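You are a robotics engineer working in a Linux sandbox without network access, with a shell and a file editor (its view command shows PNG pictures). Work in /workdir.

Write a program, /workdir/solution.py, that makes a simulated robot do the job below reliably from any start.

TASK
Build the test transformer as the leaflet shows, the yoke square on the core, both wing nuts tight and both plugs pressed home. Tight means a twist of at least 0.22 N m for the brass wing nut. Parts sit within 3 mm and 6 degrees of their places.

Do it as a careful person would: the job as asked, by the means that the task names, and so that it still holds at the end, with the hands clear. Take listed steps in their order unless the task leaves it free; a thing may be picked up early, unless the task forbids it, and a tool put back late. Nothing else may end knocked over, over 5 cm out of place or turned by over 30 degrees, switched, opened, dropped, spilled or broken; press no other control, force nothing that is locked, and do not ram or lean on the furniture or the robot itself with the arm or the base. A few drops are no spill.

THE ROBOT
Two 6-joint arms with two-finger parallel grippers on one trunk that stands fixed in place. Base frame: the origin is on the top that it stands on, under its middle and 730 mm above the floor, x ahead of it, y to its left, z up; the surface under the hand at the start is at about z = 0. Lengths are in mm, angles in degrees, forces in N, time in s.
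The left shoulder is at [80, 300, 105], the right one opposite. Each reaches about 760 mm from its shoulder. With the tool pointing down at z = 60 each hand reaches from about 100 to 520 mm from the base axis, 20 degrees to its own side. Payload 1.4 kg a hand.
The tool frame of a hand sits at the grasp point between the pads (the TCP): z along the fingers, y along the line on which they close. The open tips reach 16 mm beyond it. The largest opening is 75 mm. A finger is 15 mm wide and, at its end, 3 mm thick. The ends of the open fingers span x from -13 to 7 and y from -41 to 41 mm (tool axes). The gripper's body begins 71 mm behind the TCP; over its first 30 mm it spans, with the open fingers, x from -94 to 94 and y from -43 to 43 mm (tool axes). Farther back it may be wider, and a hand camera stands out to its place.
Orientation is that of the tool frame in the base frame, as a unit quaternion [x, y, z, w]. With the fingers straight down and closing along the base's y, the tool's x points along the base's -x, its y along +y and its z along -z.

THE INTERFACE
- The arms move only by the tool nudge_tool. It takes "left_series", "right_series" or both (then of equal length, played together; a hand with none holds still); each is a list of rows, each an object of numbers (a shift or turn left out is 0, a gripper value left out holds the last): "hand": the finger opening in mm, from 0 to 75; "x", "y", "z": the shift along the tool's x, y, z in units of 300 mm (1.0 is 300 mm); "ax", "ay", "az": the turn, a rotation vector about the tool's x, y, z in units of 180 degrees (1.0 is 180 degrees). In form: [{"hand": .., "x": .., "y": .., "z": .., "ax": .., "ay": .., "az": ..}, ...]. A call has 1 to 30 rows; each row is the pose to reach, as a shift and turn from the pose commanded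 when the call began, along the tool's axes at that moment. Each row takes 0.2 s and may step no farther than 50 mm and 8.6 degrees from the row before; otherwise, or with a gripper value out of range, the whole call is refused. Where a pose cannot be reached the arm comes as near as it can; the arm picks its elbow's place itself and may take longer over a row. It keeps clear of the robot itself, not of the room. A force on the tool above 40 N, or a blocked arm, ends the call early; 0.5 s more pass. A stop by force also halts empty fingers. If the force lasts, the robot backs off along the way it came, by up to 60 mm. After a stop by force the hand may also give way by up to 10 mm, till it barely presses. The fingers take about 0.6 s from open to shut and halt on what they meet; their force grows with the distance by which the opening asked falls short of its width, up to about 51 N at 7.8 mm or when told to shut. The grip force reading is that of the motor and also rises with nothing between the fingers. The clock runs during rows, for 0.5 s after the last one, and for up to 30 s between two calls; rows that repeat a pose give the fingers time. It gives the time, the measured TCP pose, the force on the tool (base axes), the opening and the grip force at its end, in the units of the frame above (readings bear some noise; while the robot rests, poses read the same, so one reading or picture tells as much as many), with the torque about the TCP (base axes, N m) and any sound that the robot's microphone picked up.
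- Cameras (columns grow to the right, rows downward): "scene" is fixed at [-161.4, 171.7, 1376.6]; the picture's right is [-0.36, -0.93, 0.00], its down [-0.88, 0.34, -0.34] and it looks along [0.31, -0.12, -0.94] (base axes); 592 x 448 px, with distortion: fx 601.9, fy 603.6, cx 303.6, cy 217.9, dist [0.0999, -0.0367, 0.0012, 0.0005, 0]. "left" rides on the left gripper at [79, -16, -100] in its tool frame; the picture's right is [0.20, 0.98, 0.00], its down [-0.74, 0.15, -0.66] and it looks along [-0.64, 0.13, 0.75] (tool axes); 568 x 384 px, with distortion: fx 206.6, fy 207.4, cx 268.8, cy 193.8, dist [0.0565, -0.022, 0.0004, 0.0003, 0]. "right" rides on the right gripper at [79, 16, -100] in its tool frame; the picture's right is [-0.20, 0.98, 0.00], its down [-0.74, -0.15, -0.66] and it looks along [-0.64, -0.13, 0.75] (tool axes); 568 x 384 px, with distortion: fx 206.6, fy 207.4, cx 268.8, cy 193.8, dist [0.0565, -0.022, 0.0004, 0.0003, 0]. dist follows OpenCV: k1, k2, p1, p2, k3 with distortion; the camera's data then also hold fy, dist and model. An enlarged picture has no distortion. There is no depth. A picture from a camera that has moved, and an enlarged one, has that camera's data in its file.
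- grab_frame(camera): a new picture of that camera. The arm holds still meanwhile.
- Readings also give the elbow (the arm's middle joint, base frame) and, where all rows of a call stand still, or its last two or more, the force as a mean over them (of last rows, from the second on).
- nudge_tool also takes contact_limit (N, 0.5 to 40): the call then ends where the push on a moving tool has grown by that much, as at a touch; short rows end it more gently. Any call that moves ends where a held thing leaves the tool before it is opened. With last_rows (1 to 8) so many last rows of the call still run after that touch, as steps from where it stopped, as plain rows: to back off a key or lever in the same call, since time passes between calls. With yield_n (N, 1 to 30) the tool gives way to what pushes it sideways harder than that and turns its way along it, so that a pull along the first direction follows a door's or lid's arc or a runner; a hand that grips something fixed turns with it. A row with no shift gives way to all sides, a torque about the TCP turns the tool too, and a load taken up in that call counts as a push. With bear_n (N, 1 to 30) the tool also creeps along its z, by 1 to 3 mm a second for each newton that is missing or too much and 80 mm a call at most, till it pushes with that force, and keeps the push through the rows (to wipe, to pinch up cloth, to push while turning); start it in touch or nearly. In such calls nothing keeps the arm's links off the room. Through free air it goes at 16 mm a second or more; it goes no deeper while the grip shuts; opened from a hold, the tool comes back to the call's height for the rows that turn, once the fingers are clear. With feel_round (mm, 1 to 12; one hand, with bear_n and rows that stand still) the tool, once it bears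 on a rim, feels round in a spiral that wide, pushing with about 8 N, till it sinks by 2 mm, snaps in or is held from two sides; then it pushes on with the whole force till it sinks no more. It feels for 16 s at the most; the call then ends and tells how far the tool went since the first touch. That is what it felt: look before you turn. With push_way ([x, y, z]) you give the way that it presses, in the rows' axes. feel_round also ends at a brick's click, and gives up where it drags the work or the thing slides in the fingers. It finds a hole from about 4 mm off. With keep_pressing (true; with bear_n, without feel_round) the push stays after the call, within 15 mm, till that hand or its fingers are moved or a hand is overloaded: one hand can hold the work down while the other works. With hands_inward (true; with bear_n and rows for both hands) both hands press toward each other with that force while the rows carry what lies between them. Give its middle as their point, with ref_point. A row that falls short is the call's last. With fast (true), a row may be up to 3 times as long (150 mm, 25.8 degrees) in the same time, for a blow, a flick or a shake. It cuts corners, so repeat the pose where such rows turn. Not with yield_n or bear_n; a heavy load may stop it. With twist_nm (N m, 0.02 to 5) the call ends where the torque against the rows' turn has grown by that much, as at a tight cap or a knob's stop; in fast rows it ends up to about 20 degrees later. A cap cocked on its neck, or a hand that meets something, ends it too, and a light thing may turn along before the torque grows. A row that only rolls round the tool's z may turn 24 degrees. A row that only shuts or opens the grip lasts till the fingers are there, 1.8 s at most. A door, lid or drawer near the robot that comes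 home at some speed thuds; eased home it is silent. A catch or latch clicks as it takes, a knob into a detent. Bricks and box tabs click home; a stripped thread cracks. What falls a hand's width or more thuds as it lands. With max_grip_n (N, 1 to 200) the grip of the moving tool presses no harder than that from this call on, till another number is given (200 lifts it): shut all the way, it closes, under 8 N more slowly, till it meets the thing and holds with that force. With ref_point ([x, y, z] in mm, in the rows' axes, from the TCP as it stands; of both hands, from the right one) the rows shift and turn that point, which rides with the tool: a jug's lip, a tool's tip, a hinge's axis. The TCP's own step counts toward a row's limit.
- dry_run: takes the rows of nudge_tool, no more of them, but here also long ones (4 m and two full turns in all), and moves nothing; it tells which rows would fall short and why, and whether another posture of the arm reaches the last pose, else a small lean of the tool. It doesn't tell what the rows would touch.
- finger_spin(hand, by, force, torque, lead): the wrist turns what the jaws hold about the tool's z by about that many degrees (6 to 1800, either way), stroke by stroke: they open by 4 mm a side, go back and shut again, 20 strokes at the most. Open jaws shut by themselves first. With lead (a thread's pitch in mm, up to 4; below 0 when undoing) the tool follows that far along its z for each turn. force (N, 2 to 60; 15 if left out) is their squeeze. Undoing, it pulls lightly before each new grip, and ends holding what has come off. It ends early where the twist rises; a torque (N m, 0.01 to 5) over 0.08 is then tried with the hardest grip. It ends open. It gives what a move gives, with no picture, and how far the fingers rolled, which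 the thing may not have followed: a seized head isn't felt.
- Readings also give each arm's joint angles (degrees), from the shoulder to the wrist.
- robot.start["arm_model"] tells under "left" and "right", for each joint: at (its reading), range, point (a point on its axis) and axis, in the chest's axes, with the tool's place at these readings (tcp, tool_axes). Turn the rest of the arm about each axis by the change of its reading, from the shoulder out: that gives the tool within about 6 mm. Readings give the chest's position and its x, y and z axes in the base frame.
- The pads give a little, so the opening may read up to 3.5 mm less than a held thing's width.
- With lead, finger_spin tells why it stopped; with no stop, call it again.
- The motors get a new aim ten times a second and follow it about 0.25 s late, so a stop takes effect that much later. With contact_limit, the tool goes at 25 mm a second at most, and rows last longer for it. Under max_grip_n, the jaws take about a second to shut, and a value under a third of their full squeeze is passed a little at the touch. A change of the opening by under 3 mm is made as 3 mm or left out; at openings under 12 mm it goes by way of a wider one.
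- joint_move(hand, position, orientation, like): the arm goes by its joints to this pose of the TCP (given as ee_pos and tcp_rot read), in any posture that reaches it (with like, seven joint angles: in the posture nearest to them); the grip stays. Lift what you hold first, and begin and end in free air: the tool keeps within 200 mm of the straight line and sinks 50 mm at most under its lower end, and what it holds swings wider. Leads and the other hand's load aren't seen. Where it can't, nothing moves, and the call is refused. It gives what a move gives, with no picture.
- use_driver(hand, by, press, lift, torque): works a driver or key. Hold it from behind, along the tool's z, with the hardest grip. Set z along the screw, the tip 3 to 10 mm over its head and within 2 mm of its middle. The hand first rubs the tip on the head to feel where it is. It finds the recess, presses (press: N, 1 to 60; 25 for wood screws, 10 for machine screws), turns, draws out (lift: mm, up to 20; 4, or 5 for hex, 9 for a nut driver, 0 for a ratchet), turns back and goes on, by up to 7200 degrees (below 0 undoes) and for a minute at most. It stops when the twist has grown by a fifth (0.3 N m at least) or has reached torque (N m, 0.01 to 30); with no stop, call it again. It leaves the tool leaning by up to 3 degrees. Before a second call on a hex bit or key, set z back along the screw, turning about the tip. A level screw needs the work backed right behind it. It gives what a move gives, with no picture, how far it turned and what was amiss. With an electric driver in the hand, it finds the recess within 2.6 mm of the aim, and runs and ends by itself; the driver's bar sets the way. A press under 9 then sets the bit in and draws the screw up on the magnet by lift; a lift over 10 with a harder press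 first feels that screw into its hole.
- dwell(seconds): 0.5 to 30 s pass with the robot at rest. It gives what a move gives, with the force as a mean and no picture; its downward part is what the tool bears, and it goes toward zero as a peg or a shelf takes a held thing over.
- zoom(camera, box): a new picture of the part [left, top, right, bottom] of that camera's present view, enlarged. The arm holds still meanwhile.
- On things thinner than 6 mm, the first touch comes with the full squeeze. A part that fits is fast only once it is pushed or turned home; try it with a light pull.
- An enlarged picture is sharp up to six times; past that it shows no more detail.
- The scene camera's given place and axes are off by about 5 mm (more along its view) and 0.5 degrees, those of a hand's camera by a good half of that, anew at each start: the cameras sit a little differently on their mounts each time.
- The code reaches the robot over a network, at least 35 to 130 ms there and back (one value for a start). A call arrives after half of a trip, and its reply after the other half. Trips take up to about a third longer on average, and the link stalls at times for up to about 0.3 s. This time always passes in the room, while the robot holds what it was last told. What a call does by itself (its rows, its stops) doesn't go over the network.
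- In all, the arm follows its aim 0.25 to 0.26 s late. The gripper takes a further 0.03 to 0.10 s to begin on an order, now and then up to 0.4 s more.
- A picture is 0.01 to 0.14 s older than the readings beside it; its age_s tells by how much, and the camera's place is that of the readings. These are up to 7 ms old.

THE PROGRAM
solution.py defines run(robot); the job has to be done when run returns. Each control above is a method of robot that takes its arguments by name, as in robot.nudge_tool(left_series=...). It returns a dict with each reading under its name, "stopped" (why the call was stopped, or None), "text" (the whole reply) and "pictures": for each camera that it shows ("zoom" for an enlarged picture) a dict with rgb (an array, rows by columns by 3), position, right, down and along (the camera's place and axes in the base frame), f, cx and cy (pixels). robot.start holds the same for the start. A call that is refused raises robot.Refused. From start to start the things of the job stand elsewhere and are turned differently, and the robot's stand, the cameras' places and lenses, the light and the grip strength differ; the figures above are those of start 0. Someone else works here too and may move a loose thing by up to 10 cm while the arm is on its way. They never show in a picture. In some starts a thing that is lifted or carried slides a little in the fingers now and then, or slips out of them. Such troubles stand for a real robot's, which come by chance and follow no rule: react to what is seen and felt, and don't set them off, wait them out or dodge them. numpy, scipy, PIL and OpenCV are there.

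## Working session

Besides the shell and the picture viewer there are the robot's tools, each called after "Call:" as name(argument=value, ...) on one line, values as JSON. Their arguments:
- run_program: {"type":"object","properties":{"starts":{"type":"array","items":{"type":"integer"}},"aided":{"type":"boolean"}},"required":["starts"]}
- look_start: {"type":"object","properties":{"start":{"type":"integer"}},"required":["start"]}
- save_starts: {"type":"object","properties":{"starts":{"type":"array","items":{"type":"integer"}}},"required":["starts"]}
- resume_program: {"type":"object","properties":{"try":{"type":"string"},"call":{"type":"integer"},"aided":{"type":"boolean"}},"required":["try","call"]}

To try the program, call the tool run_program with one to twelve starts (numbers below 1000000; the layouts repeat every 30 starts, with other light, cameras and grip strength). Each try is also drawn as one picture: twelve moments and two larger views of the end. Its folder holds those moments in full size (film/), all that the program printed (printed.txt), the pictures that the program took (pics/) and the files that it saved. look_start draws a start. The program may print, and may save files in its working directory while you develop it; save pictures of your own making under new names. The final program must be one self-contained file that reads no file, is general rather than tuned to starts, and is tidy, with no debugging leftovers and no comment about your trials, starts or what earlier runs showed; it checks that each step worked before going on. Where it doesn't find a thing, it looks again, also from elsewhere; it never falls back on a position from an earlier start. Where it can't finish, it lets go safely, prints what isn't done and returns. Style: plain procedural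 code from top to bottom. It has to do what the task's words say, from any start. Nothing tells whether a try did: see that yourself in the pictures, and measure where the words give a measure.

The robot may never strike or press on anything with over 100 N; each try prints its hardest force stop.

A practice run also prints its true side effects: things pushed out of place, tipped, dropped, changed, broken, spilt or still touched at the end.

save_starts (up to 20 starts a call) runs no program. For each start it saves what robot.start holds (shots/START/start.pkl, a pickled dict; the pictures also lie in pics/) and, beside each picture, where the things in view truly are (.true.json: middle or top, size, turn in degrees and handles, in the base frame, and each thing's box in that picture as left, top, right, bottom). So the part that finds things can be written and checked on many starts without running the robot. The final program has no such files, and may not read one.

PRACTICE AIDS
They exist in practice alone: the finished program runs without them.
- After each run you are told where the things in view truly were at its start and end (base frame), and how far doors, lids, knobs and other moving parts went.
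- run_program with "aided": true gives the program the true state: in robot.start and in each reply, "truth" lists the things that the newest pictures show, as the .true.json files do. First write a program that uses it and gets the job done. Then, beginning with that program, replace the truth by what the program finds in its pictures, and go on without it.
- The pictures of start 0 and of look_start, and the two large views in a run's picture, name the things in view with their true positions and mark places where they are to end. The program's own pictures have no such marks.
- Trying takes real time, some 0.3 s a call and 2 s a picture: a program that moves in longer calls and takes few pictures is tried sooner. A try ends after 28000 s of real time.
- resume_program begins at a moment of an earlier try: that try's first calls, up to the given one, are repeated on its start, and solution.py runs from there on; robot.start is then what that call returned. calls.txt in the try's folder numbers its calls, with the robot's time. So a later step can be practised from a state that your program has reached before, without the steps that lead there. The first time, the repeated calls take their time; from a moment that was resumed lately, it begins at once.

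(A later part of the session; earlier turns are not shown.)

```bash
cd /workdir; cat src/00_head.py src/10_shapes.py src/15_parts.py
```

```text
"""Builds the test transformer of the leaflet with two arms and their hand cameras.

Every part is a small solid model whose edges are fitted to enlarged pictures. The
fits also calibrate the arms, whose readings are off by degrees, and guide each part
onto its place. Lengths are in mm, angles in degrees, poses are 4 x 4 matrices.
"""
from functools import lru_cache

import cv2
import numpy as np
from scipy.spatial import ConvexHull
from scipy.spatial.transform import Rotation

cv2.setNumThreads(1)
EYE = np.eye(4)
SIDES = ("left", "right")
S = {}  # all that is known at present: readings, commands, calibration, parts


# ---------------------------------------------------------------- poses

def shift(x=0.0, y=0.0, z=0.0):
    pose = np.eye(4)
    pose[:3, 3] = x, y, z
    return pose


def turn(axis, degrees):
    i, j = {"x": (1, 2), "y": (2, 0), "z": (0, 1)}[axis]
    pose = np.eye(4)
    pose[i, i] = pose[j, j] = np.cos(np.radians(degrees))
    pose[j, i] = np.sin(np.radians(degrees))
    pose[i, j] = -pose[j, i]
    return pose


def inv(pose):
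    back = np.eye(4)
    back[:3, :3] = pose[:3, :3].T
    back[:3, 3] = -pose[:3, :3].T @ pose[:3, 3]
    return back


def apply(pose, points):
    return np.asarray(points, float) @ pose[:3, :3].T + pose[:3, 3]


def from_six(six):
    """The pose of a shift and a rotation vector."""
    pose = shift(*six[:3])
    pose[:3, :3] = cv2.Rodrigues(np.radians(np.asarray(six[3:], float)))[0]
    return pose


def to_six(pose):
    return np.r_[pose[:3, 3], np.degrees(Rotation.from_matrix(pose[:3, :3]).as_rotvec())]


def carry(pose):
    """The matrix that takes a small shift and turn from a pose's own frame into the outer one."""
    x, y, z = np.radians(pose[:3, 3])
    matrix = np.kron(np.eye(2), pose[:3, :3])
    matrix[:3, 3:] = np.array([[0, -z, y], [z, 0, -x], [-y, x, 0]]) @ pose[:3, :3]
    return matrix


def spread(*deviations):
    return np.diag(np.square(deviations, dtype=float))


def between(a, b, share):
    return a @ from_six(share * to_six(inv(a) @ b))


def apart(a, b):
    """How far two poses are from each other: (mm, degrees)."""
    six = to_six(inv(a) @ b)
    return norm(six[:3]), norm(six[3:])


def miss_of(pose, place):
    """The shift and the turn, along the base's axes, that take a place to a pose."""
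    return np.r_[(pose - place)[:3, 3], to_six(pose @ inv(place))[3:]]


def moved(pose, six):
    """A pose shifted, and turned about its own origin, along the base's axes."""
    return shift(*pose[:3, 3]) @ from_six(six) @ shift(*-pose[:3, 3]) @ pose


def norm(v):
    return np.linalg.norm(v, axis=-1)


def unit(v):
    return v / np.maximum(norm(v), 1e-9)[..., None]


def wrap(degrees, period=360.0):
    return (degrees + period / 2) % period - period / 2


def bearing(v):
    return np.degrees(np.arctan2(v[1], v[0]))


# ---------------------------------------------------------------- solid models

def block(x, y, z, rounded=0.0):
    """The corner points of a box with these ranges."""
    corners = np.array([(a, b, c) for a in x for b in y for c in z], float)
    if not rounded:
        return corners
    out = np.sign(corners - corners.mean(0))
    ways = unit(np.array([(a, b, 3 - a - b) for a in range(4) for b in range(4 - a)], float))
    return (corners[:, None] + rounded * out[:, None] * (ways - 1)).reshape(-1, 3)


def rod(x, y, rings, facets=16):
    """The points of an upright round body with rings of (radius, z)."""
    a = np.arange(facets) * 2 * np.pi / facets
    return np.vstack([np.c_[x + r * np.cos(a), y + r * np.sin(a), np.full(facets, z)] for r, z in rings])


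def faces_of(points):
    planes = ConvexHull(points).equations
    return planes[np.unique(planes.round(4), axis=0, return_index=True)[1]]


def edges_of(points, spacing):
    """Samples of a convex body's edges: point, direction, both faces' normals, length, sharpness."""
    hull, rows = ConvexHull(points), []
    for i, corners in enumerate(hull.simplices):
        for k, j in enumerate(hull.neighbors[i]):
            n1, n2 = hull.equations[i, :3], hull.equations[j, :3]
            if j > i and n1 @ n2 < 0.9999:
                a, b = points[corners[k - 1]], points[corners[k - 2]]
                count = int(np.ceil(norm(b - a) / spacing))
                along = a + (b - a) * ((np.arange(count) + 0.5) / count)[:, None]
                rest = np.r_[unit(b - a), n1, n2, norm(b - a) / count, n1 @ n2 < 0.6]
                rows.append(np.c_[along, np.tile(rest, (count, 1))])
    return np.vstack(rows)


def model(bodies=(), fill=(), outlines=(), hollows=(), spacing=1.0):
    """Bodies and fill are (paint, points) and hide things; bodies, outlines and hollows have edges."""
    edges = [edges_of(p, spacing) for p in (*[p for _, p in bodies], *outlines)]
    for points in hollows:
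        rim = edges_of(points, spacing)
        rim[:, 6:12] = 0
        edges.append(rim[rim[:, 13] > 0])
    paints, solids = zip(*bodies, *fill)
    low, high = np.array([p.min(0) for p in solids]), np.array([p.max(0) for p in solids])
    return {"edges": np.vstack([np.zeros((0, 14)), *edges]), "paints": paints,
            "faces": [faces_of(p) for p in solids], "middles": (low + high) / 2, "halves": (high - low) / 2,
            "corners": block(*zip(low.min(0), high.max(0)))}


def pierced(paint, x, y, z, at=(0.0,)):
    """A slab with square holes for the core's legs, as the arguments of model()."""
    h = 13.6
    cuts = [-y] + [c + s for c in at for s in (-h, h)] + [y]
    fill = [block((-x, -h), (-y, y), z), block((h, x), (-y, y), z)]
    fill += [block((-x, x), cuts[i:i + 2], z) for i in range(0, len(cuts), 2)]
    return {"fill": [(paint, p) for p in fill], "outlines": [block((-x, x), (-y, y), z)],
            "hollows": [block((-h, h), (c - h, c + h), z) for c in at]}


def stand_model():
    bodies = [("slate", block((-60, 60), (-105, 105), (14, 28.4), 3.6)), ("dark", block((-13, 13), (-29, 29), (28, 54)))]
    for s, paint in ((1, "red"), (-1, "blue")):
        bodies += [("dark", block((-13, 13), (s * 29, s * 55), (28, 120))),
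                   ("any", rod(0, s * 90, [(6, 28), (6, 145.7)], 6)),
                   ("any", rod(0, s * 90, [(3, 145.7), (3, 167.2), (2.2, 168)])),
                   (paint, block((-54, -42), (s * 27, s * 57), (27, 28.5)))]
        bodies += [("dark", block((t * 13.3, t * 23.8), (s * 18.2, s * 65.7), (28.3, 53.8))) for t in (1, -1)]
    return model(bodies, spacing=1.5)


def coil_model(paint):
    top, bottom = pierced(paint, 28, 28, (47.5, 50)), pierced(paint, 28, 28, (0, 2.5))
    winding = [("copper", block((-25, 25), (-25, 25), (2.5, 44), 3))]
    sockets = [rod(-36.1, y, [(r, 49), (r, 50)], 24) for y in (-9.5, 9.5) for r in (2.3, 3.6)]
    return model([(paint, block((-44, -25), (-18.8, 18.8), (31, 50)))], top["fill"] + bottom["fill"] + winding,
                 top["outlines"] + bottom["outlines"], top["hollows"] + sockets)


def nut_model():
    wing = [(6.5, 1.25), (16.5, 7.9), (17, 9.3), (17, 17.6), (16.3, 19.2), (15.2, 19.9), (10.9, 19.9), (9.9, 19.3), (6.5, 12.1)]
    wings = [np.array([(x, s * y, z) for x in (-1.5, 1.5) for y, z in wing]) for s in (1, -1)]
    return model([("brass", p) for p in (rod(0, 0, [(7.5, 0), (7.5, 11)], 32), *wings)],
                 hollows=[rod(0, 0, [(3.36, 0), (3.36, 11)], 24)], spacing=0.7)


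def plug_model(paint, height, extras=()):
    pins = [("brass", rod(0, y, [(1.88, 0), (1.88, -14), (1.1, -15)])) for y in (-9.5, 9.5)]
    return model([(paint, block((-6.5, 6.5), (-16, 16), (0, height), 2)), *pins, *extras], spacing=0.8)


BULB = rod(0, 0, [(5.9 * np.cos(a), 28.45 + 5.9 * np.sin(a)) for a in np.radians(range(-50, 76, 25))])
SHAPES = {
    "stand": stand_model(),
    "spacer": model(**pierced("tan", 24, 24, (0, 8))),
    "red coil": coil_model("red"),
    "blue coil": coil_model("blue"),
    "plate": model(**pierced("brown", 24, 68, (0, 6), (-42, 42))),
    "yoke": model([("dark", block((-13, 13), (-55, 55), (0, 26)))]),
    "bar": model([("steel", block((-11, 11), (-102, 102), (0, 8)))],
                 hollows=[rod(0, y, [(3.7, 7), (3.7, 8)], 24) for y in (-90, 90)]),
    "nut": nut_model(),
    "bridging plug": plug_model("dark", 26),
    "lamp plug": plug_model("yellow", 18, [("any", rod(0, 0, [(5, 18), (5, 22.45)])), ("any", BULB)]),
    "holder": model([("tan", block((-15, 15), (-65, 65), (0, 16)))],
                    hollows=[rod(0, y, [(2.7, 15), (2.7, 16)]) for y in (-49.5, -30.5, 30.5, 49.5)]),
    "plate rack": model([("tan", block((-30, 30), (s * 59.4, s * 67), (0, 11.8))) for s in (1, -1)]),
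    "bar rack": model([("tan", block((-24.6, 24.6), (s * 56.2, s * 63.6), (0, 11.8))) for s in (1, -1)]),
}


def tips_model(opening):
    """The outlines of the fingertips."""
    points = np.array([(5.1, 0, 14.8), (6.2, 0, 13.7), (-5.4, 0, 14.8), (5.1, 1.5, 14.8), (6.2, 2.55, 13.7), (-5.4, 1.5, 14.8),
                       (6.05, -0.1, -6), (-23.1, -0.1, -6), (6.05, 6.2, -6), (-23.1, 3, -6)])
    tips = model([("dark", (points + (0, opening / 2, 0)) * (1, s, 1)) for s in (1, -1)], spacing=0.4)
    tips["edges"] = tips["edges"][tips["edges"][:, 2] > -5.5]
    tips["edges"][:, 13] = 0
    return tips


# ---------------------------------------------------------------- the parts and how they may lie

MAT = 10.0
ROUND, HALF, QUARTER = range(0, 360, 15), range(0, 180, 12), range(0, 90, 15)
ON_SIDE = [turn("y", 90), turn("x", 90), turn("x", -90), turn("x", 180)]


def resting(shape, attitude=EYE, raised=0.0):
    """The pose in which a model lies on the mat in this attitude."""
    return shift(0, 0, MAT + raised - apply(attitude, shape["edges"][:, :3])[:, 2].min()) @ attitude


def rests(kind):
    """How a part may lie, the usual ways first: (pose, the turns about the vertical that differ)."""
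    shape = SHAPES[kind]
    if kind in ("plate", "bar"):
        return [(resting(shape, raised=12), HALF), (resting(shape), HALF)]
    if kind.endswith("coil"):
        return [(resting(shape, attitude), ROUND) for attitude in (EYE, *ON_SIDE)]
    if kind.endswith("plug"):
        return [(resting(shape, turn("y", 90)), ROUND), (resting(shape, raised=1), HALF), (resting(shape, turn("x", 90)), ROUND)]
    if kind == "nut":
        return [(resting(shape), HALF)] + [(resting(shape, turn("y", 90) @ turn("z", a)), ROUND) for a in (19.5, -19.5)]
    return [(resting(shape), QUARTER if kind == "spacer" else HALF)]
```

```bash
cd /workdir; cat src/50_move.py src/60_look.py
```

```text
# ---------------------------------------------------------------- moving
# The joints are springs with friction. So each aim leads the angles that are wanted: by
# what friction holds back, by the sag under the load, and by the force to be exerted.

STIFFNESS = np.array([80, 80, 80, 10, 10, 10])  # N m per radian
FRICTION = np.array([0.15, 0.26, 0.25, 0.22, 0.2, 0.18])  # degrees
WEIGHTS = {"red coil": 3.0, "blue coil": 3.0, "yoke": 5.5, "bar": 2.0, "plate": 0.4}  # N


def note_readings(reply):
    S["time"] = reply["time"]
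    for side in SIDES:
        pose = shift(*reply[side + "_ee_pos"])
        pose[:3, :3] = Rotation.from_quat(reply[side + "_tcp_rot"]).as_matrix()
        S[side].update(joints=solve(SHOULDER[side], pose), reading=pose, width=reply[side + "_grip_width"],
                       force=np.array(reply[side + "_ft_force"]), moment=np.array(reply[side + "_moment"]))


def compliance(side, joints, point):
    """The matrix that takes a force (N) at a point, and a torque (N m), to the joints' give."""
    frames = true_chain(side, joints)
    axes = np.array([frame[:3, "xyz".index(axis)] for frame, (_, axis) in zip(frames, LINKS)])
    levers = (point - np.array([frame[:3, 3] for frame in frames[:6]])) / 1000
    return np.degrees(np.c_[np.cross(axes, levers), axes] / STIFFNESS[:, None])


def aim_for(side, joints, load=(0, 0, 0, 0, 0, 0), point=(0, 0, 14)):
    """The aim that keeps these angles while a point of the tool's frame exerts a force and a torque."""
    arm, tool = S[side], tool_at(side, joints)
    aim = joints + arm["droop"] + compliance(side, joints, apply(tool, point)) @ load
    if arm["holds"] in WEIGHTS:
        middle = apply(tool @ arm["grip"], S["parts"][arm["holds"]]["shape"]["corners"].mean(0))
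        aim += compliance(side, joints, middle)[:, 2] * WEIGHTS[arm["holds"]]
    return aim


def send(side, aims, opening=None, fast=False):
    """Plays joint aims as rows, with one opening or one for each. Tells why the robot stopped early, if it did."""
    arm, steps = S[side], []
    for before, aim, hand in zip([arm["aim"], *aims], aims, np.broadcast_to(opening, len(aims))):
        distance, angle = apart(chain(EYE, before)[6], chain(EYE, aim)[6])
        count = 1 + int(max(distance / 47, angle / (25 if fast else 8.2)))
        steps += [(step, hand) for step in np.linspace(before, aim, count + 1)[1:]]
    for first in range(0, len(steps), 30):
        back, rows = inv(chain(EYE, arm["aim"])[6]), []
        for aim, hand in steps[first:first + 30]:
            six = to_six(back @ chain(EYE, aim)[6]) / (300, 300, 300, 180, 180, 180)
            rows.append(dict(zip(("x", "y", "z", "ax", "ay", "az"), six.tolist())))
            if hand is not None:
                rows[-1]["hand"] = arm["opening"] = float(hand)
        reply = S["robot"].nudge_tool(**{side + "_series": rows}, **({"fast": True} if fast else {}))
        note_readings(reply)
        arm["aim"] = arm["joints"] if reply["stopped"] else aim
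        if reply["stopped"]:
            note("STOPPED " + reply["stopped"])
            return reply["stopped"]
    return None


def play(side, path, opening=None, loads=None, point=(0, 0, 14), fast=False):
    """Leads the arm through these joint angles, with a load to exert at each if there is any."""
    arm, rubbing, aims = S[side], np.zeros(6), []
    if leeway(np.array(path)).min() < -0.5:
        return "out of reach"
    for k, (before, joints) in enumerate(zip([arm["joints"], *path], path)):
        rubbing = np.clip(rubbing + (joints - before) / 0.08, -1, 1)
        aims.append(aim_for(side, joints, np.zeros(6) if loads is None else loads[k], point) + FRICTION * rubbing)
    return send(side, aims, opening, fast)


def rows_along(way, millimetres=44.0, degrees=7.8):
    """Joint angles along a way, in steps no longer than that, which begin and end gently."""
    path, legs = [], list(zip(way, way[1:]))
    for k, (a, b) in enumerate(legs):
        length = strides(a, b, millimetres, degrees)
        head, tail = [0.5] * (k == 0), [0.5, 0.15] * (k == len(legs) - 1)
        steps = np.array(head + [1.0] * max(int(np.ceil(length - sum(head + tail))), not head + tail) + tail)
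        path += [a + (b - a) * share for share in np.cumsum(steps) / steps.sum()]
    return path


def travel(side, goal, opening=None):
    """Takes the arm round all that is known to the goal's joint angles. Tells whether it got there."""
    arm = S[side]
    way = (find_way(side, goal, opening, 12) or find_way(side, goal, opening, 6)) if leeway(goal) > 0 else None
    if way is None or play(side, rows_along([arm["joints"], *way], 32.0 if arm["holds"] else 44.0) + [goal], opening):
        return False
    arm["droop"] = arm["droop"] + 0.1 * np.clip(goal - arm["joints"], -0.6, 0.6)
    return True


def line(side, start, goal, step):
    """Joint angles that take the tool straight from one pose to another, and gently to rest."""
    distance, angle = apart(start, goal)
    count = int(max(distance / step, angle / 3.5)) + 1
    shares = [*(np.arange(1, count) / count), 1 - 0.25 / count, 1]
    return list(joints_for(side, np.array([between(start, goal, share) for share in shares])))


def glide(side, goal, step=10.0, opening=None):
    return play(side, line(side, tool_at(side), goal, step), opening)


def downward(newtons):
    return np.array([0, 0, -newtons, 0, 0, 0.0])


def open_to(side, opening, rows=3):
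    return send(side, [S[side]["aim"]] * rows, opening)


# ---------------------------------------------------------------- taking pictures

def camera_pose(shot):
    pose = shift(*shot["position"])
    pose[:3, :3] = Rotation.from_matrix(np.array([shot["right"], shot["down"], shot["along"]]).T).as_matrix()
    return pose


def box_around(lens, points):
    """The part of a camera's view that shows these points of its frame."""
    size = np.array(lens["rgb"].shape[1::-1])
    flat = points[:, :2] / np.maximum(points[:, 2:], 10)
    flat *= 1 + lens["dist"][0] * np.minimum(norm(flat), 1)[:, None] ** 2 * 0.7
    pixels = np.clip(flat * lens["f"] + (lens["cx"], lens["cy"]), 0, size)
    half = size / 2 * np.clip((np.ptp(pixels, axis=0) / size).max(), 1 / 6, 1)
    middle = np.clip((pixels.min(0) + pixels.max(0)) / 2, half, size - half)
    return np.round(np.r_[middle - half, middle + half]).astype(int).tolist()


def enlarge(side, points):
    """An enlarged picture of a hand's camera that shows these points of its frame."""
    shot = S["robot"].zoom(camera=side, box=box_around(S[side]["lens"], points))["pictures"]["zoom"]
    S[side]["joints"] = solve(SHOULDER[side], camera_pose(shot) @ inv(S[side]["read mount"]))
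    other = tool_at(other_side(side))
    return dict(prepare(shot, S[side]["mat"]), side=side, joints=S[side]["joints"], width=S[side]["width"],
                other=other if norm((other - tool_at(side))[:3, 3]) < 450 else None)


def around(centre, radius):
    """Points round a place, for framing it."""
    return centre + radius * np.vstack([np.eye(3), -np.eye(3)])


def camera_of(picture):
    return camera_at(picture["side"], picture["joints"])


def screens_for(picture, without=()):
    """What may hide things in a hand camera's picture, in its frame."""
    side, back = picture["side"], inv(camera_of(picture))
    screens = [(part["shape"], back @ part["pose"], 0.3) for name, part in S["parts"].items()
               if part["pose"] is not None and name not in without]
    hands = [(S[side], inv(S[side]["mount"]), picture["width"], 1.5)]
    if picture["other"] is not None:
        hands.append((S[other_side(side)], back @ picture["other"], S[other_side(side)]["width"], 3.0))
    for arm, tool, width, growth in hands:
        screens.append((hand_model(round(width)), tool, growth))
        if arm["holds"] and arm["holds"] not in without:
            screens.append((S["parts"][arm["holds"]]["shape"], tool @ arm["grip"], 0.7))
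    return screens


def viewpoints(side, target, distances, way=(0, 0, -1)):
    """Joint angles from which the camera has the target clear of the fingers, best first.

    Best is to look along the given way from the first distance, with little travel.
    """
    arm = S[side]
    heading = bearing(target - SHOULDER[side][:3, 3])
    turns = np.array([pointing(heading + h, t) for h in range(-120, 121, 20) for t in range(-30, 61, 6)])
    poses, costs = [], []
    for rank, distance in enumerate(distances):
        for above in (16, 23, 30):
            sight = turn("x", above)[:3, 2] * distance
            tools = turns.copy()
            tools[:, :3, 3] = target - turns[:, :3, :3] @ apply(arm["mount"], sight)
            slant = np.degrees(np.arccos(np.clip(turns[:, :3, :3] @ arm["mount"][:3, :3] @ unit(sight) @ way, -1, 1)))
            poses.append(tools)
            costs.append(np.maximum(slant, 12) + 8 * rank)
    joints = joints_for(side, np.vstack(poses))
    costs = np.concatenate(costs) + 0.15 * np.abs(joints - arm["joints"]).max(1)
    balls, things = moving_balls(side), obstacles(side)
    usable = np.flatnonzero(leeway(joints) > 1)
    for k in usable[np.argsort(costs[usable])]:
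        tool = tool_at(side, joints[k])
        if apply(tool, balls[:, :3])[:, 2].min() > S["headroom"] and arm_gap(side, joints[k], balls, things) > 18:
            yield joints[k]


def go_and_see(side, target, distances, way=(0, 0, -1)):
    """Brings the camera to where it sees the target well."""
    for _, joints in zip(range(4), viewpoints(side, np.asarray(target, float), distances, way)):
        if travel(side, joints):
            return True
    return False
```

```bash
cd /workdir; cat src/20_fit.py src/25_paint.py
```

```text
# ---------------------------------------------------------------- fitting models to pictures

def to_pixels(picture, points):
    """Where points of the camera's frame show in an enlarged picture."""
    return points[..., :2] / np.maximum(points[..., 2:], 1.0) * picture["f"] + picture["middle"]


def in_picture(picture, pixels, rim=3):
    height, width = picture["image"].shape[:2]
    return (pixels > rim).all(-1) & (pixels < (width - 1 - rim, height - 1 - rim)).all(-1)


def sample(image, pixels):
    flat = pixels.reshape(len(pixels), -1, 2).astype(np.float32)
    values = cv2.remap(image, flat, None, cv2.INTER_LINEAR, borderMode=cv2.BORDER_REPLICATE)
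    return values.reshape(pixels.shape[:-1] + image.shape[2:])


def cast(points, shape, pose, growth=0.0):
    """Follows the rays to points of the camera's frame: the share of the way to the first solid, and which."""
    shares, hits = np.full(len(points), np.inf), np.full(len(points), -1)
    rays, eye = unit(points), inv(pose)[:3, 3]
    for k, (centre, radius) in enumerate(zip(apply(pose, shape["middles"]), norm(shape["halves"] + growth))):
        near = np.flatnonzero(centre @ centre - (rays @ centre) ** 2 < radius ** 2)
        if len(near):
            faces = shape["faces"][k]
            slope = points[near] @ (pose[:3, :3] @ faces[:, :3].T)
            cross = (growth - faces[:, :3] @ eye - faces[:, 3]) / np.where(np.abs(slope) < 1e-9, 1e-9, slope)
            enter = np.where(slope < 0, cross, 0).max(1)
            first = enter < np.minimum(np.where(slope >= 0, cross, np.inf).min(1), shares[near])
            shares[near[first]], hits[near[first]] = enter[first], k
    return shares, hits


def hidden(points, screens):
    """Which points of the camera's frame lie behind one of the screens: (model, pose, growth)."""
    behind = np.zeros(len(points), bool)
    for shape, pose, growth in screens:
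        behind |= cast(points, shape, pose, growth)[0] < 1
    return behind


def seen_edges(shape, pose, picture, screens, gap=5.0, most=500):
    """The samples of a model's edges that show in the picture, about gap pixels apart."""
    edges = shape["edges"]
    sight = inv(pose)[:3, 3] - edges[:, :3]
    front1, front2 = (sight * edges[:, 6:9]).sum(1) >= 0, (sight * edges[:, 9:12]).sum(1) >= 0
    edges = edges[np.where(edges[:, 13] > 0, front1 | front2, front1 != front2)]
    points = apply(pose, edges[:, :3])
    pixels = to_pixels(picture, points)
    length = norm(to_pixels(picture, points + edges[:, 3:6] @ pose[:3, :3].T) - pixels) * edges[:, 12]
    length *= in_picture(picture, pixels) & (points[:, 2] > 10)
    steps = np.floor(np.cumsum(length) / max(gap, length.sum() / (1.5 * most)))
    keep = np.flatnonzero(np.diff(steps, prepend=0) > 0)
    return edges[keep[~hidden(points[keep], [(shape, pose, -0.12), *screens])]]


def project_edges(edges, pose, picture):
    """The samples' pixels and the normals of the edges there."""
    points = apply(pose, edges[:, :3])
    pixels = to_pixels(picture, points)
    way = unit(to_pixels(picture, points + 0.1 * edges[:, 3:6] @ pose[:3, :3].T) - pixels)
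    return pixels, way[:, ::-1] * (-1, 1)


def find_steps(picture, pixels, normals, reach):
    """The three clearest steps in colour across each sample: their offsets and their weights."""
    offsets = np.arange(-reach - 2, reach + 3, dtype=float)
    line = pixels[:, None] + offsets[:, None] * normals[:, None]
    sideways = normals[:, None, ::-1] * (-1.5, 1.5)
    profile = sum(sample(picture["image"], line + k * sideways) for k in (-1, 0, 1)) / 3
    step = norm(profile[:, 2:] - profile[:, :-2]) / 2
    a, b, c = step[:, :-2], step[:, 1:-1], step[:, 2:]
    peak = np.where((b >= a) & (b > c) & (b > picture["grain"]), b, 0)
    place = offsets[2:-2] + 0.5 * (a - c) / np.minimum(a - 2 * b + c, -1e-6)
    best = np.argsort(-peak, axis=1)[:, :3]
    peak, place = np.take_along_axis(peak, best, 1), np.take_along_axis(place, best, 1)
    return np.where(peak > 0, place, 1e3), peak / (peak + 3 * picture["grain"]) * np.sqrt(peak / (peak[:, :1] + 1e-6))


def edge_jacobian(edges, pose, picture, normals):
    """How the samples move across their edges as the model shifts and turns in its own frame."""
    points = apply(pose, edges[:, :3])
    slope = np.c_[normals, -(normals * points[:, :2]).sum(1) / points[:, 2]] * (picture["f"] / points[:, 2:])
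    slope = slope @ pose[:3, :3]
    return np.c_[slope, np.radians(np.cross(edges[:, :3], slope))]


def refine(shape, pose, pictures, screens, doubt, reaches=(8, 5, 3, 2), prior=None):
    """Fits the pose of a model in the camera's frame; doubt is the covariance of the prior pose.

    Gives the pose, the share of the visible edges that were met, their number, and what the
    pictures tell about the pose as an information matrix.
    """
    prior, stiffness = pose if prior is None else prior, np.linalg.inv(doubt)
    fit = {"pose": pose, "met": 0.0, "count": 0, "information": np.zeros((6, 6))}
    for reach in reaches:
        views = []
        for picture in pictures:
            edges = seen_edges(shape, pose, picture, screens)
            if len(edges) > 5:
                pixels, normals = project_edges(edges, pose, picture)
                views.append((picture, edges, pixels, normals, *find_steps(picture, pixels, normals, reach)))
        if not views:
            break
        for width in (0.6 * reach, 0.45 * reach, 0.35 * reach, 0.3 * reach):
            rows, misses, weights = [], [], []
            for picture, edges, pixels, normals, place, clear in views:
                miss = place - ((to_pixels(picture, apply(pose, edges[:, :3])) - pixels) * normals).sum(1)[:, None]
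                weight = clear / (1 + (miss / width) ** 2) ** 2
                best = np.arange(len(edges)), weight.argmax(1)
                rows.append(edge_jacobian(edges, pose, picture, normals))
                misses.append(miss[best])
                weights.append(weight[best])
            rows, misses, weights = np.vstack(rows), np.concatenate(misses), np.concatenate(weights)
            information = rows.T @ (rows * weights[:, None]) / max(width, 1.0) ** 2 / 2
            pull = rows.T @ (weights * misses) / max(width, 1.0) ** 2 / 2 + stiffness @ to_six(inv(pose) @ prior)
            pose = pose @ from_six(np.linalg.solve(information + stiffness, pull))
        fit = {"pose": pose, "met": np.mean(np.abs(misses) < 1.0), "count": len(misses), "information": information}
    return fit


def prepare(shot, mat):
    """An enlarged picture, made ready for fitting."""
    image = cv2.GaussianBlur(shot["rgb"].astype(np.float32), (0, 0), 0.8)
    grain = np.median(norm(image[::4, 2::4] - image[::4, :-2:4][:, :image[:, 2::4].shape[1]])) / 2
    return {"image": image, "f": shot["f"], "middle": np.array([shot["cx"], shot["cy"]]), "grain": 1.2 + 1.5 * grain,
            "mat": mat}


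# ---------------------------------------------------------------- finding things by their paints

# The ranges of log(red / green), log(blue / green) and log(brightness), each against the mat's.
PAINTS = {"red": ((0.6, 9), (-0.35, 0.1), (-9, 9)), "blue": ((-0.5, 0.25), (0.2, 0.9), (-9, 9)),
          "brass": ((0.2, 0.65), (-9, -0.22), (-9, 9)), "brown": ((0.38, 0.7), (-0.38, -0.13), (-0.7, 0.2)),
          "dark": ((0.18, 0.33), (-0.18, 0.02), (-9, -0.15)), "tan": ((0.3, 0.52), (-0.58, -0.25), (-0.7, 0.5)),
          "yellow": ((0.22, 0.5), (-9, -0.6), (-0.4, 0.6)), "steel": ((0.15, 0.33), (-0.2, -0.05), (0.05, 9)),
          "slate": ((-0.03, 0.12), (0.07, 0.14), (-0.5, 0.3))}


def tints(image):
    logs = np.log(image[::2, ::2].astype(np.float32) + 6)
    return np.dstack([logs[..., 0] - logs[..., 1], logs[..., 2] - logs[..., 1], logs.max(-1)])


def mat_tint(tint, guess=(-0.27, 0.14, 5.1), within=(0.17, 0.15, 0.8)):
    """The mat's colour in a picture: that of the pixels which are near the guess."""
    mat = (np.abs(tint - guess) < within).all(-1)
    return np.median(tint[mat], axis=0) if mat.mean() > 0.03 else np.array(guess)


def paint_map(picture, paint):
    """How much each pixel of a picture, at half its size, looks like a paint."""
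    if "tints" not in picture:
        tint = tints(picture["image"])
        picture["tints"] = tint - mat_tint(tint, picture["mat"], (0.09, 0.05, 0.6))
    if paint not in picture:
        low, high = np.array(PAINTS[paint]).T
        beyond = np.maximum(np.maximum(low - picture["tints"], picture["tints"] - high), 0) / (0.045, 0.045, 0.15)
        deep_shade = np.clip(-0.6 - picture["tints"][..., 2], 0, 0.6) * (paint == "dark")
        picture[paint] = np.maximum(np.exp(-0.5 * (beyond ** 2).sum(-1)), deep_shade)
    return picture[paint]


def depth_map(picture, screens):
    """How far the nearest of the screens is from the camera, at a quarter of the picture's size."""
    height, width = picture["image"].shape[:2]
    pixels = np.stack(np.meshgrid(np.arange(0, width, 4), np.arange(0, height, 4)), -1)
    rays = np.c_[((pixels - picture["middle"]) / picture["f"]).reshape(-1, 2), np.ones(pixels.size // 2)]
    depths = [cast(rays, shape, pose, growth + 0.5)[0] for shape, pose, growth in screens]
    return np.min([np.full(len(rays), np.inf), *depths], axis=0).reshape(pixels.shape[:2])


def look_up(values, pixels, step):
    cells = np.clip(np.rint(pixels / step).astype(int), 0, np.array(values.shape[1::-1]) - 1)
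    return values[cells[..., 1], cells[..., 0]]


def swatch(shape, pose, across=20):
    """Points that show on a model at this pose, with their paints, and points just around it, with none."""
    growth = 2 + 0.04 * np.ptp(shape["corners"], axis=0).min()
    corners = apply(pose, shape["corners"] + growth * np.sign(shape["corners"] - shape["corners"].mean(0)))
    middle, size, angle = cv2.minAreaRect((corners[:, :2] / np.maximum(corners[:, 2:], 20)).astype(np.float32))
    step = np.sqrt(size[0] * size[1]) / across
    grid = np.stack(np.meshgrid(*[np.arange(step / 2, s, step) - s / 2 for s in size]), -1).reshape(-1, 2)
    rays = np.c_[grid @ turn("z", -angle)[:2, :2] + middle, np.ones(len(grid))]
    shares, solids = cast(rays, shape, pose)
    shares[solids < 0] = cast(rays[solids < 0], shape, pose, growth)[0]
    hit = np.isfinite(shares)
    return apply(inv(pose), rays[hit] * shares[hit, None]), np.array([*shape["paints"], ""])[solids[hit]]


def likeness(shape, poses, picture, depths, across=20):
    """For like poses of a model: how well its paints show in the picture, and how much of it is in view."""
    points, paints = swatch(shape, poses[0], across)
    points = points @ poses[:, :3, :3].transpose(0, 2, 1) + poses[:, None, :3, 3]
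    pixels = to_pixels(picture, points)
    inside, nearest = in_picture(picture, pixels, 0), look_up(depths, pixels, 4)
    seen, total, weight = inside & (nearest > points[..., 2] - 2), 0.0, 1e-9
    for paint in PAINTS.keys() & set(paints):
        own = paints == paint
        share = seen[:, own] / np.sqrt(own.sum())
        total = total + (share * look_up(paint_map(picture, paint), pixels[:, own], 2)).sum(1)
        weight = weight + share.sum(1) + 0.05 * np.sqrt(own.sum())
    rim = paints == ""
    free = (inside & np.isinf(nearest))[:, rim]
    spill = (free * look_up(paint_map(picture, shape["paints"][0]), pixels[:, rim], 2)).sum(1) / (free.sum(1) + 2)
    return total / weight - 0.6 * spill, seen[:, ~rim].mean(1)


def scatter(pose, sixes):
    poses = np.tile(EYE, (len(sixes), 1, 1))
    poses[:, :3, :3], poses[:, :3, 3] = Rotation.from_rotvec(np.radians(sixes[:, 3:])).as_matrix(), sixes[:, :3]
    return pose @ poses


def align_paints(shape, pose, picture, depths, doubt):
    """The pose, within the doubt, at which a model's paints show best."""
    random, stiffness = np.random.default_rng(1), np.linalg.inv(doubt)
    mean, width = np.zeros(6), 1.5 * doubt
    for _ in range(6):
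        sixes = np.vstack([mean, random.multivariate_normal(mean, width, 300, method="eigh")])
        score = likeness(shape, scatter(pose, sixes), picture, depths, 28)[0]
        best = sixes[np.argsort(0.004 * ((sixes @ stiffness) * sixes).sum(1) - score)[:25]]
        mean, width = best.mean(0), 0.8 * np.cov(best.T) + 0.2 * width
    return pose @ from_six(mean)


def judge(fit, shape, picture, depths):
    """Adds to a fit how much of the model is in view, and its worth from 0 to 1."""
    like, seen = likeness(shape, fit["pose"][None], picture, depths, 28)
    worth = (fit["met"] * np.clip(like[0] + 0.35, 0, 1) + 0.4 * max(like[0] - 0.65, 0)) * min(1, fit["count"] / 30)
    return dict(fit, seen=seen[0], like=like[0], worth=worth)


def match(shape, pose, picture, screens, doubt, good=0.75, depths=None):
    """Fits a model that is near this pose: by its edges, and unless that is good, by its paints first."""
    depths = depth_map(picture, screens) if depths is None else depths
    random, fits = np.random.default_rng(2), []
    for attempt in range(7):
        if attempt == 1:
            aligned = align_paints(shape, pose, picture, depths, doubt)
        first = pose if attempt == 0 else aligned
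        if attempt > 1:
            first = first @ from_six(0.35 * random.multivariate_normal(np.zeros(6), doubt, method="eigh"))
        reaches = (8, 5, 3, 2) if attempt == 1 else (16, 11, 8, 5, 3, 2)
        fits.append(judge(refine(shape, first, [picture], screens, doubt, reaches, pose), shape, picture, depths))
        if fits[-1]["worth"] > good + 0.1 - 0.03 * attempt:
            break
    return max(fits, key=lambda fit: fit["worth"])


def blobs(picture, paint, size, camera, height, depths, area):
    """The places at this height, inside the area, where unexplained patches of a paint and of that size show."""
    rows, columns = depths.shape
    pixels = np.stack(np.meshgrid(np.arange(columns), np.arange(rows)), -1) * 4.0
    rays = np.dstack([(pixels - picture["middle"]) / picture["f"], np.ones(depths.shape)]) @ camera[:3, :3].T
    far = (height - camera[2, 3]) / np.minimum(rays[..., 2], -0.05)
    places = camera[:3, 3] + rays * far[..., None]
    inside = ((places[..., :2] > area[0]) & (places[..., :2] < area[1])).all(-1) & np.isinf(depths)
    if not inside.any():
        return []
    patch = cv2.resize(paint_map(picture, paint), (columns, rows), interpolation=cv2.INTER_AREA) * inside
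    sigma = 0.3 * size * picture["f"] / np.median(far[inside]) / 4
    strength = cv2.GaussianBlur(patch, (0, 0), sigma) - 0.6 * cv2.GaussianBlur(patch, (0, 0), 2.5 * sigma)
    peaks = (strength == cv2.dilate(strength, np.ones((2 * int(sigma) + 3,) * 2))) & (strength > 0.1)
    return places[peaks][np.argsort(-strength[peaks])][:5]


def planar_doubt(shape, pose, *deviations):
    """A doubt along the base's axes about a model's middle, in the model's own frame."""
    lever = carry(inv(pose) @ shift(*apply(pose, shape["corners"].mean(0))))
    return lever @ spread(*deviations) @ lever.T


def guesses(shape, ways, picture, camera, depths, area):
    """Where a model may lie in a picture, going by its paints: (score, pose, how far off it may be)."""
    middle, extent, back = shape["corners"].mean(0), np.ptp(shape["corners"], axis=0), inv(camera)
    size = 0.8 * np.sqrt(np.prod(np.sort(extent)[1:]))
    for place in blobs(picture, shape["paints"][0], size, camera, apply(ways[0][0], middle)[2] + 4, depths, area):
        for rest, turns in ways:
            rest = shift(*-apply(rest, middle)[:2]) @ rest
            steps = np.maximum(np.abs(rest[:2, :3]) @ extent, 30) * 0.09
            grid = np.array([(0, 0)] + [(i, j) for i in range(-3, 4) for j in range(-3, 4)]) * steps
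            for angle in turns:
                poses = scatter(shift(*place[:2]) @ turn("z", angle), np.c_[grid, np.zeros((len(grid), 4))]) @ rest
                like, seen = likeness(shape, back @ poses, picture, depths, 15)
                corners = shape["corners"] @ poses[:, :2, :3].transpose(0, 2, 1) + poses[:, None, :2, 3]
                score = like * np.minimum(seen + 0.15, 1) * ((corners > area[0]) & (corners < area[1])).all((1, 2))
                yield score.max(), poses[score.argmax()], steps.mean()
```

```bash
cd /workdir; cat src/30_arm.py src/40_room.py
```

```text
# ---------------------------------------------------------------- the arms' kinematics

SHOULDER = {"left": shift(60, 300, 105), "right": shift(60, -300, 105)}
LINKS = [(shift(), "z"), (shift(20), "y"), (shift(0, 0, 264), "y"), (shift(245, 0, 60), "y"),
         (shift(74), "z"), (shift(35.3), "x")]
FLANGE = shift(131, 0, -44) @ turn("y", 90)
LOWEST, HIGHEST = np.array([-125, -60, -88, -88, -88, -118]), np.array([125, 118, 80, 88, 88, 118])
DOWN = turn("y", 180)


def chain(base, joints):
    """The frames of the six joints and of the tool."""
    frames = [base]
    for (link, axis), angle in zip(LINKS, joints):
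        frames.append(frames[-1] @ link @ turn(axis, angle))
    return frames[1:] + [frames[-1] @ FLANGE]


def solve(base, poses):
    """The joint angles for one tool pose or many; NaN where it is out of reach."""
    wrist = inv(base) @ poses @ inv(LINKS[5][0] @ FLANGE)
    x, y, z = wrist[..., 0, 3], wrist[..., 1, 3], wrist[..., 2, 3]
    yaw = np.arctan2(y, x)
    ahead = np.cos(yaw) * wrist[..., 0, 0] + np.sin(yaw) * wrist[..., 1, 0]
    across = [np.cos(yaw) * wrist[..., 1, k] - np.sin(yaw) * wrist[..., 0, k] for k in range(3)]
    pitch = np.arctan2(-wrist[..., 2, 0], ahead)
    out, up = np.hypot(x, y) - 20 - 74 * np.cos(pitch), z + 74 * np.sin(pitch)
    span = np.hypot(out, up)
    with np.errstate(invalid="ignore"):
        upper = np.arctan2(out, up) - np.arccos((264 ** 2 + span ** 2 - 245 ** 2 - 60 ** 2) / (2 * 264 * span))
    fore = np.arctan2(60, 245) - np.arctan2(up - 264 * np.cos(upper), out - 264 * np.sin(upper))
    return np.degrees(np.stack([yaw, upper, fore - upper, pitch - fore, np.arcsin(np.clip(across[0], -1, 1)),
                                np.arctan2(-across[2], across[1])], -1))


def leeway(joints):
    """The degrees left to the nearest joint limit."""
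    return np.nan_to_num(np.minimum(joints - LOWEST, HIGHEST - joints).min(-1), nan=-99)


def pointing(heading, tilt=0.0, lean=0.0):
    """A tool that points down, tilted toward this heading, which is away from its camera."""
    return turn("z", heading) @ turn("y", -tilt) @ turn("x", lean) @ DOWN


# ---------------------------------------------------------------- calibration
# The unknowns: for each arm the error of its base (6), its joints (6) and its tool (6),
# and then the stand's x, y and turn.

FIRST = {"left": 0, "right": 18}
ARM_DOUBT = [7, 4, 3, 0.5, 0.9, 0.5] + [0.5, 0.7, 0.7, 2.5, 2, 2] + [2, 2, 2, 0.4, 0.4, 0.4]
READING_DOUBT = spread(0.5, 0.5, 0.5, 0.15, 0.15, 0.15)


def true_chain(side, joints):
    error = S["errors"][FIRST[side]:]
    frames = chain(SHOULDER[side] @ from_six(error[:6]), joints + error[6:12])
    return frames[:6] + [frames[6] @ from_six(error[12:18])]


def tool_at(side, joints=None):
    """Where the tool truly is at these readings of the joints, or at the present ones."""
    return true_chain(side, S[side]["joints"] if joints is None else joints)[6]


def camera_at(side, joints=None):
    return tool_at(side, joints) @ S[side]["mount"]


def joints_for(side, poses):
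    """The readings at which the tool truly has these poses."""
    error = S["errors"][FIRST[side]:]
    return solve(SHOULDER[side] @ from_six(error[:6]), poses @ inv(from_six(error[12:18]))) - error[6:12]


def stand_pose():
    return shift(*S["errors"][36:38]) @ turn("z", S["errors"][38])


def error_slopes(side, joints, pose):
    """How a thing that the camera sees at this pose seems to move, in its own frame, with the unknowns."""
    frames, back, first = true_chain(side, joints), inv(pose), FIRST[side]
    slopes = np.zeros((6, 39))
    slopes[:, first:first + 6] = carry(back @ SHOULDER[side])
    for k, (_, axis) in enumerate(LINKS):
        slopes[:, first + 6 + k] = carry(back @ frames[k])[:, 3 + "xyz".index(axis)]
    slopes[:, first + 12:first + 18] = carry(back @ frames[6])
    return slopes


def reading_doubt(side, joints, pose):
    lever = carry(inv(pose) @ camera_at(side, joints))
    return lever @ READING_DOUBT @ lever.T


def sight_doubt(side, joints, pose):
    """How unsure it is where a thing of the stand's frame shows to the camera."""
    slopes = error_slopes(side, joints, pose)
    slopes[:, 36:] = -carry(inv(pose) @ stand_pose())[:, [0, 1, 5]]
    return slopes @ S["error doubt"] @ slopes.T + reading_doubt(side, joints, pose)


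def calibrate():
    """Fits the unknowns to all sightings: of the stand, and of things that lie level on the mat."""
    stiffness = np.linalg.inv(spread(*ARM_DOUBT, *ARM_DOUBT, 1e4, 1e4, 30))
    for _ in range(3):
        matrix, pull = stiffness.copy(), -stiffness @ S["errors"]
        for side, joints, seen, doubt, height in S["sightings"]:
            pose = camera_at(side, joints) @ seen
            slopes, doubt = error_slopes(side, joints, pose), doubt + reading_doubt(side, joints, pose)
            if height is None:
                miss, rows = to_six(inv(stand_pose()) @ pose), slice(0, 6)
                slopes[[0, 1, 5], [36, 37, 38]] = -1
            else:
                miss, rows = to_six(inv(level(pose, height)) @ pose), slice(2, 5)
            slopes, miss, weight = slopes[rows], miss[rows], np.linalg.inv(doubt[rows, rows])
            weight /= 1 + miss @ weight @ miss / 30 * (len(S["sightings"]) > 8)
            matrix += slopes.T @ weight @ slopes
            pull -= slopes.T @ weight @ miss
        S["error doubt"] = np.linalg.inv(matrix)
        S["errors"] = S["errors"] + S["error doubt"] @ pull
    for part in S["parts"].values():
        if part["seat"] is not None:
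            part["pose"] = stand_pose() @ part["seat"]


def level(pose, height):
    return shift(*pose[:2, 3], height) @ turn("z", bearing(pose[:2, 0]))


# ---------------------------------------------------------------- keeping clear of things

# A finger from its tip on: z, the x of its back edge, its thickness.
FINGER = np.array([(16, -5, 3), (-12, -29, 9.5), (-32, -49, 16), (-45, -75, 21), (-52, -93, 23), (-60, -93, 24)])
# Round the stand: the table, the board, and the strip behind it with the basket and the leaflet.
ROOM = model(fill=[("any", block((-900, 900), (-900, 900), (-90, 0))), ("any", block((-145, 185), (-440, 440), (-90, MAT))),
                   *[("any", block((x, 900), (-900, 900), (0, z))) for x, z in ((193, 124), (240, 175), (300, 280))]])
TRUNK = model(fill=[("any", block((-40, 40), (-40, 40), (0, 800)))]
              + [("any", block((15, 105), (y - 50, y + 50), (0, 150))) for y in (-300, 300)])
FOREARM = model(fill=[("any", block((-40, 290), (-45, 45), (-40, 110)))])
WRIST = model(fill=[("any", block((-95, 100), (-65, 65), (-250, 16)))])


@lru_cache(maxsize=None)
def hand_model(opening):
    """The hand as it hides things from the cameras."""
    solids = [block((-94, 10), (-43, 43), (-85, -57)), block((-80, -8), (-36, 36), (-200, -85))]
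    for s in (1, -1):
        for rows in zip(FINGER, FINGER[1:]):
            solids.append(np.array([(x, s * (opening / 2 + y), z) for z, back, thick in rows
                                    for x in (back, 6.5) for y in (0, thick)]))
    return model(fill=[("any", p) for p in solids])


@lru_cache(maxsize=None)
def hand_balls(side, opening):
    """Balls (x, y, z, radius) that cover the hand, with more to spare the farther they are from the tips."""
    balls = []
    for z in (16, 13, 9, 4, -2, -9, -17, -26, -35, -44, -52, -60):
        back, thick = (np.interp(-z, -FINGER[:, 0], FINGER[:, k]) for k in (1, 2))
        spare = 0.04 * (16 - z)
        balls += [(x, s * (opening / 2 + y), z, spare) for s in (1, -1) for y in (spare, thick)
                  for x in np.linspace(back, 6, 3 + int((16 - z) / 9))]
    balls += [(x, y, -71, 17) for x in np.linspace(-80, -4, 6) for y in np.linspace(-30, 30, 5)]
    balls += [(-44, 0, z, 36) for z in (-100, -125, -150)]
    camera = np.array([86, -18 if side == "left" else 18, -107])
    balls += [(*p, 11) for p in np.linspace((-15, 0, -125), camera, 10)] + [(*camera, 24)]
    return np.array(balls, float)


def held_balls(shape, grip):
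    """Points on a held part, in the tool's frame."""
    edges = shape["edges"]
    points = edges[::max(1, len(edges) // 150), :3]
    return np.c_[apply(grip, points), np.zeros(len(points))]


def obstacles(side, without=()):
    """All that an arm has to keep clear of: (model, the inverse of its pose)."""
    other = true_chain(other_side(side), S[other_side(side)]["joints"])
    found = [(ROOM, stand_pose()), (FOREARM, other[2]), (WRIST, other[6])]
    found += [(part["shape"], part["pose"]) for name, part in S["parts"].items()
              if part["pose"] is not None and name not in without]
    return [(shape, inv(pose)) for shape, pose in found]


def other_side(side):
    return "right" if side == "left" else "left"


def gaps(balls, poses, things, most=25.0):
    """For each pose: the least distance between balls in its frame and these obstacles."""
    least = np.full(len(poses), float(most))
    for shape, back in things:
        local = back @ poses
        points = balls[:, :3] @ local[:, :3, :3].transpose(0, 2, 1) + local[:, None, :3, 3]
        reach = balls[:, 3:] + most
        pose, ball = np.nonzero(((points > shape["corners"][0] - reach) & (points < shape["corners"][-1] + reach)).all(-1))
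        if len(pose):
            beyond = np.abs(points[pose, ball][:, None] - shape["middles"]) - shape["halves"]
            distance = norm(np.maximum(beyond, 0)) + np.minimum(beyond.max(-1), 0)
            np.minimum.at(least, pose, distance.min(1) - balls[ball, 3])
    return least


def gap(balls, pose, things):
    return gaps(balls, pose[None], things)[0]


def link_gaps(side, joints, things):
    """For each set of joint angles: the least distance of the forearm and the wrist from the obstacles and the trunk."""
    yaw, upper, elbow, wrist, aside, _ = np.radians(joints).T[..., None]
    fore, hand = upper + elbow, upper + elbow + wrist
    along, over = np.array([0, 60, 120, 180, 245, 245, 245]), np.array([40, 40, 40, 40, 60, 60, 60])
    beyond = np.array([0, 0, 0, 0, 0, 74, 74]) + np.cos(aside) * (0, 0, 0, 0, 0, 0, 35)
    across = np.sin(aside) * (0, 0, 0, 0, 0, 0, 35)
    out = 20 + 264 * np.sin(upper) + along * np.cos(fore) + over * np.sin(fore) + beyond * np.cos(hand)
    up = 264 * np.cos(upper) - along * np.sin(fore) + over * np.cos(fore) - beyond * np.sin(hand)
    points = np.stack([out * np.cos(yaw) - across * np.sin(yaw), out * np.sin(yaw) + across * np.cos(yaw), up], -1)
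    poses = np.tile(EYE, (7 * len(joints), 1, 1))
    poses[:, :3, 3] = apply(SHOULDER[side], points).reshape(-1, 3)
    return gaps(np.array([(0, 0, 0, 46.0)]), poses, things + [(TRUNK, EYE)]).reshape(-1, 7).min(1)


def arm_gap(side, joints, balls, things):
    return min(gap(balls, tool_at(side, joints), things), link_gaps(side, joints[None], things)[0])


def moving_balls(side, opening=None):
    """The hand with what it holds."""
    arm = S[side]
    balls = hand_balls(side, round(arm["opening"] if opening is None else opening))
    if arm["holds"]:
        balls = np.vstack([balls, held_balls(S["parts"][arm["holds"]]["shape"], arm["grip"])])
    return balls


def strides(a, b, millimetres, degrees):
    """How many steps of that size the tool needs between two sets of joint angles."""
    poses = [chain(EYE, q)[6] for q in np.linspace(a, b, 7)]
    return 6 * max((np.array(apart(p, q)) / (millimetres, degrees)).max() for p, q in zip(poses, poses[1:]))


def find_way(side, goal, opening, margin):
    """Joint angles to pass on a free way to the goal: straight, or raised and drawn in as little as will do."""
    start, balls, things = S[side]["joints"], moving_balls(side, opening), obstacles(side)
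    spare = [min(margin, arm_gap(side, q, balls, things) - 1.5) for q in (start, goal)]
    known = {}

    def free(a, b):
        if (key := (*a, *b)) not in known:
            count = int(strides(a, b, 14, 5)) + 2
            first, last = (s if q is end else margin for s, q, end in zip(spare, (a, b), (start, goal)))
            known[key] = all(arm_gap(side, a + (b - a) * k / count, balls, things)
                             >= min(margin, first + 2 * k - 2, last + 2 * (count - k) - 2)
                             for k in sorted(range(1, count + 1), key=lambda k: k % 4))
        return known[key]

    detours = [(0, 0), (4, 0), (8, 0), (14, 0), (14, 8), (22, 0), (24, 14), (32, 0), (36, 14), (45, 5)]
    for pair in sorted(((a, b) for a in detours for b in detours), key=lambda pair: np.sum(pair)):
        vias = [np.clip(q + (0, -up, inward, 0, 0, 0), LOWEST, HIGHEST)
                for q, (up, inward) in zip((start, goal), pair) if up]
        way = [start, *vias, goal]
        if all(free(a, b) for a, b in zip(way, way[1:])):
            return way[1:]
    return None
```

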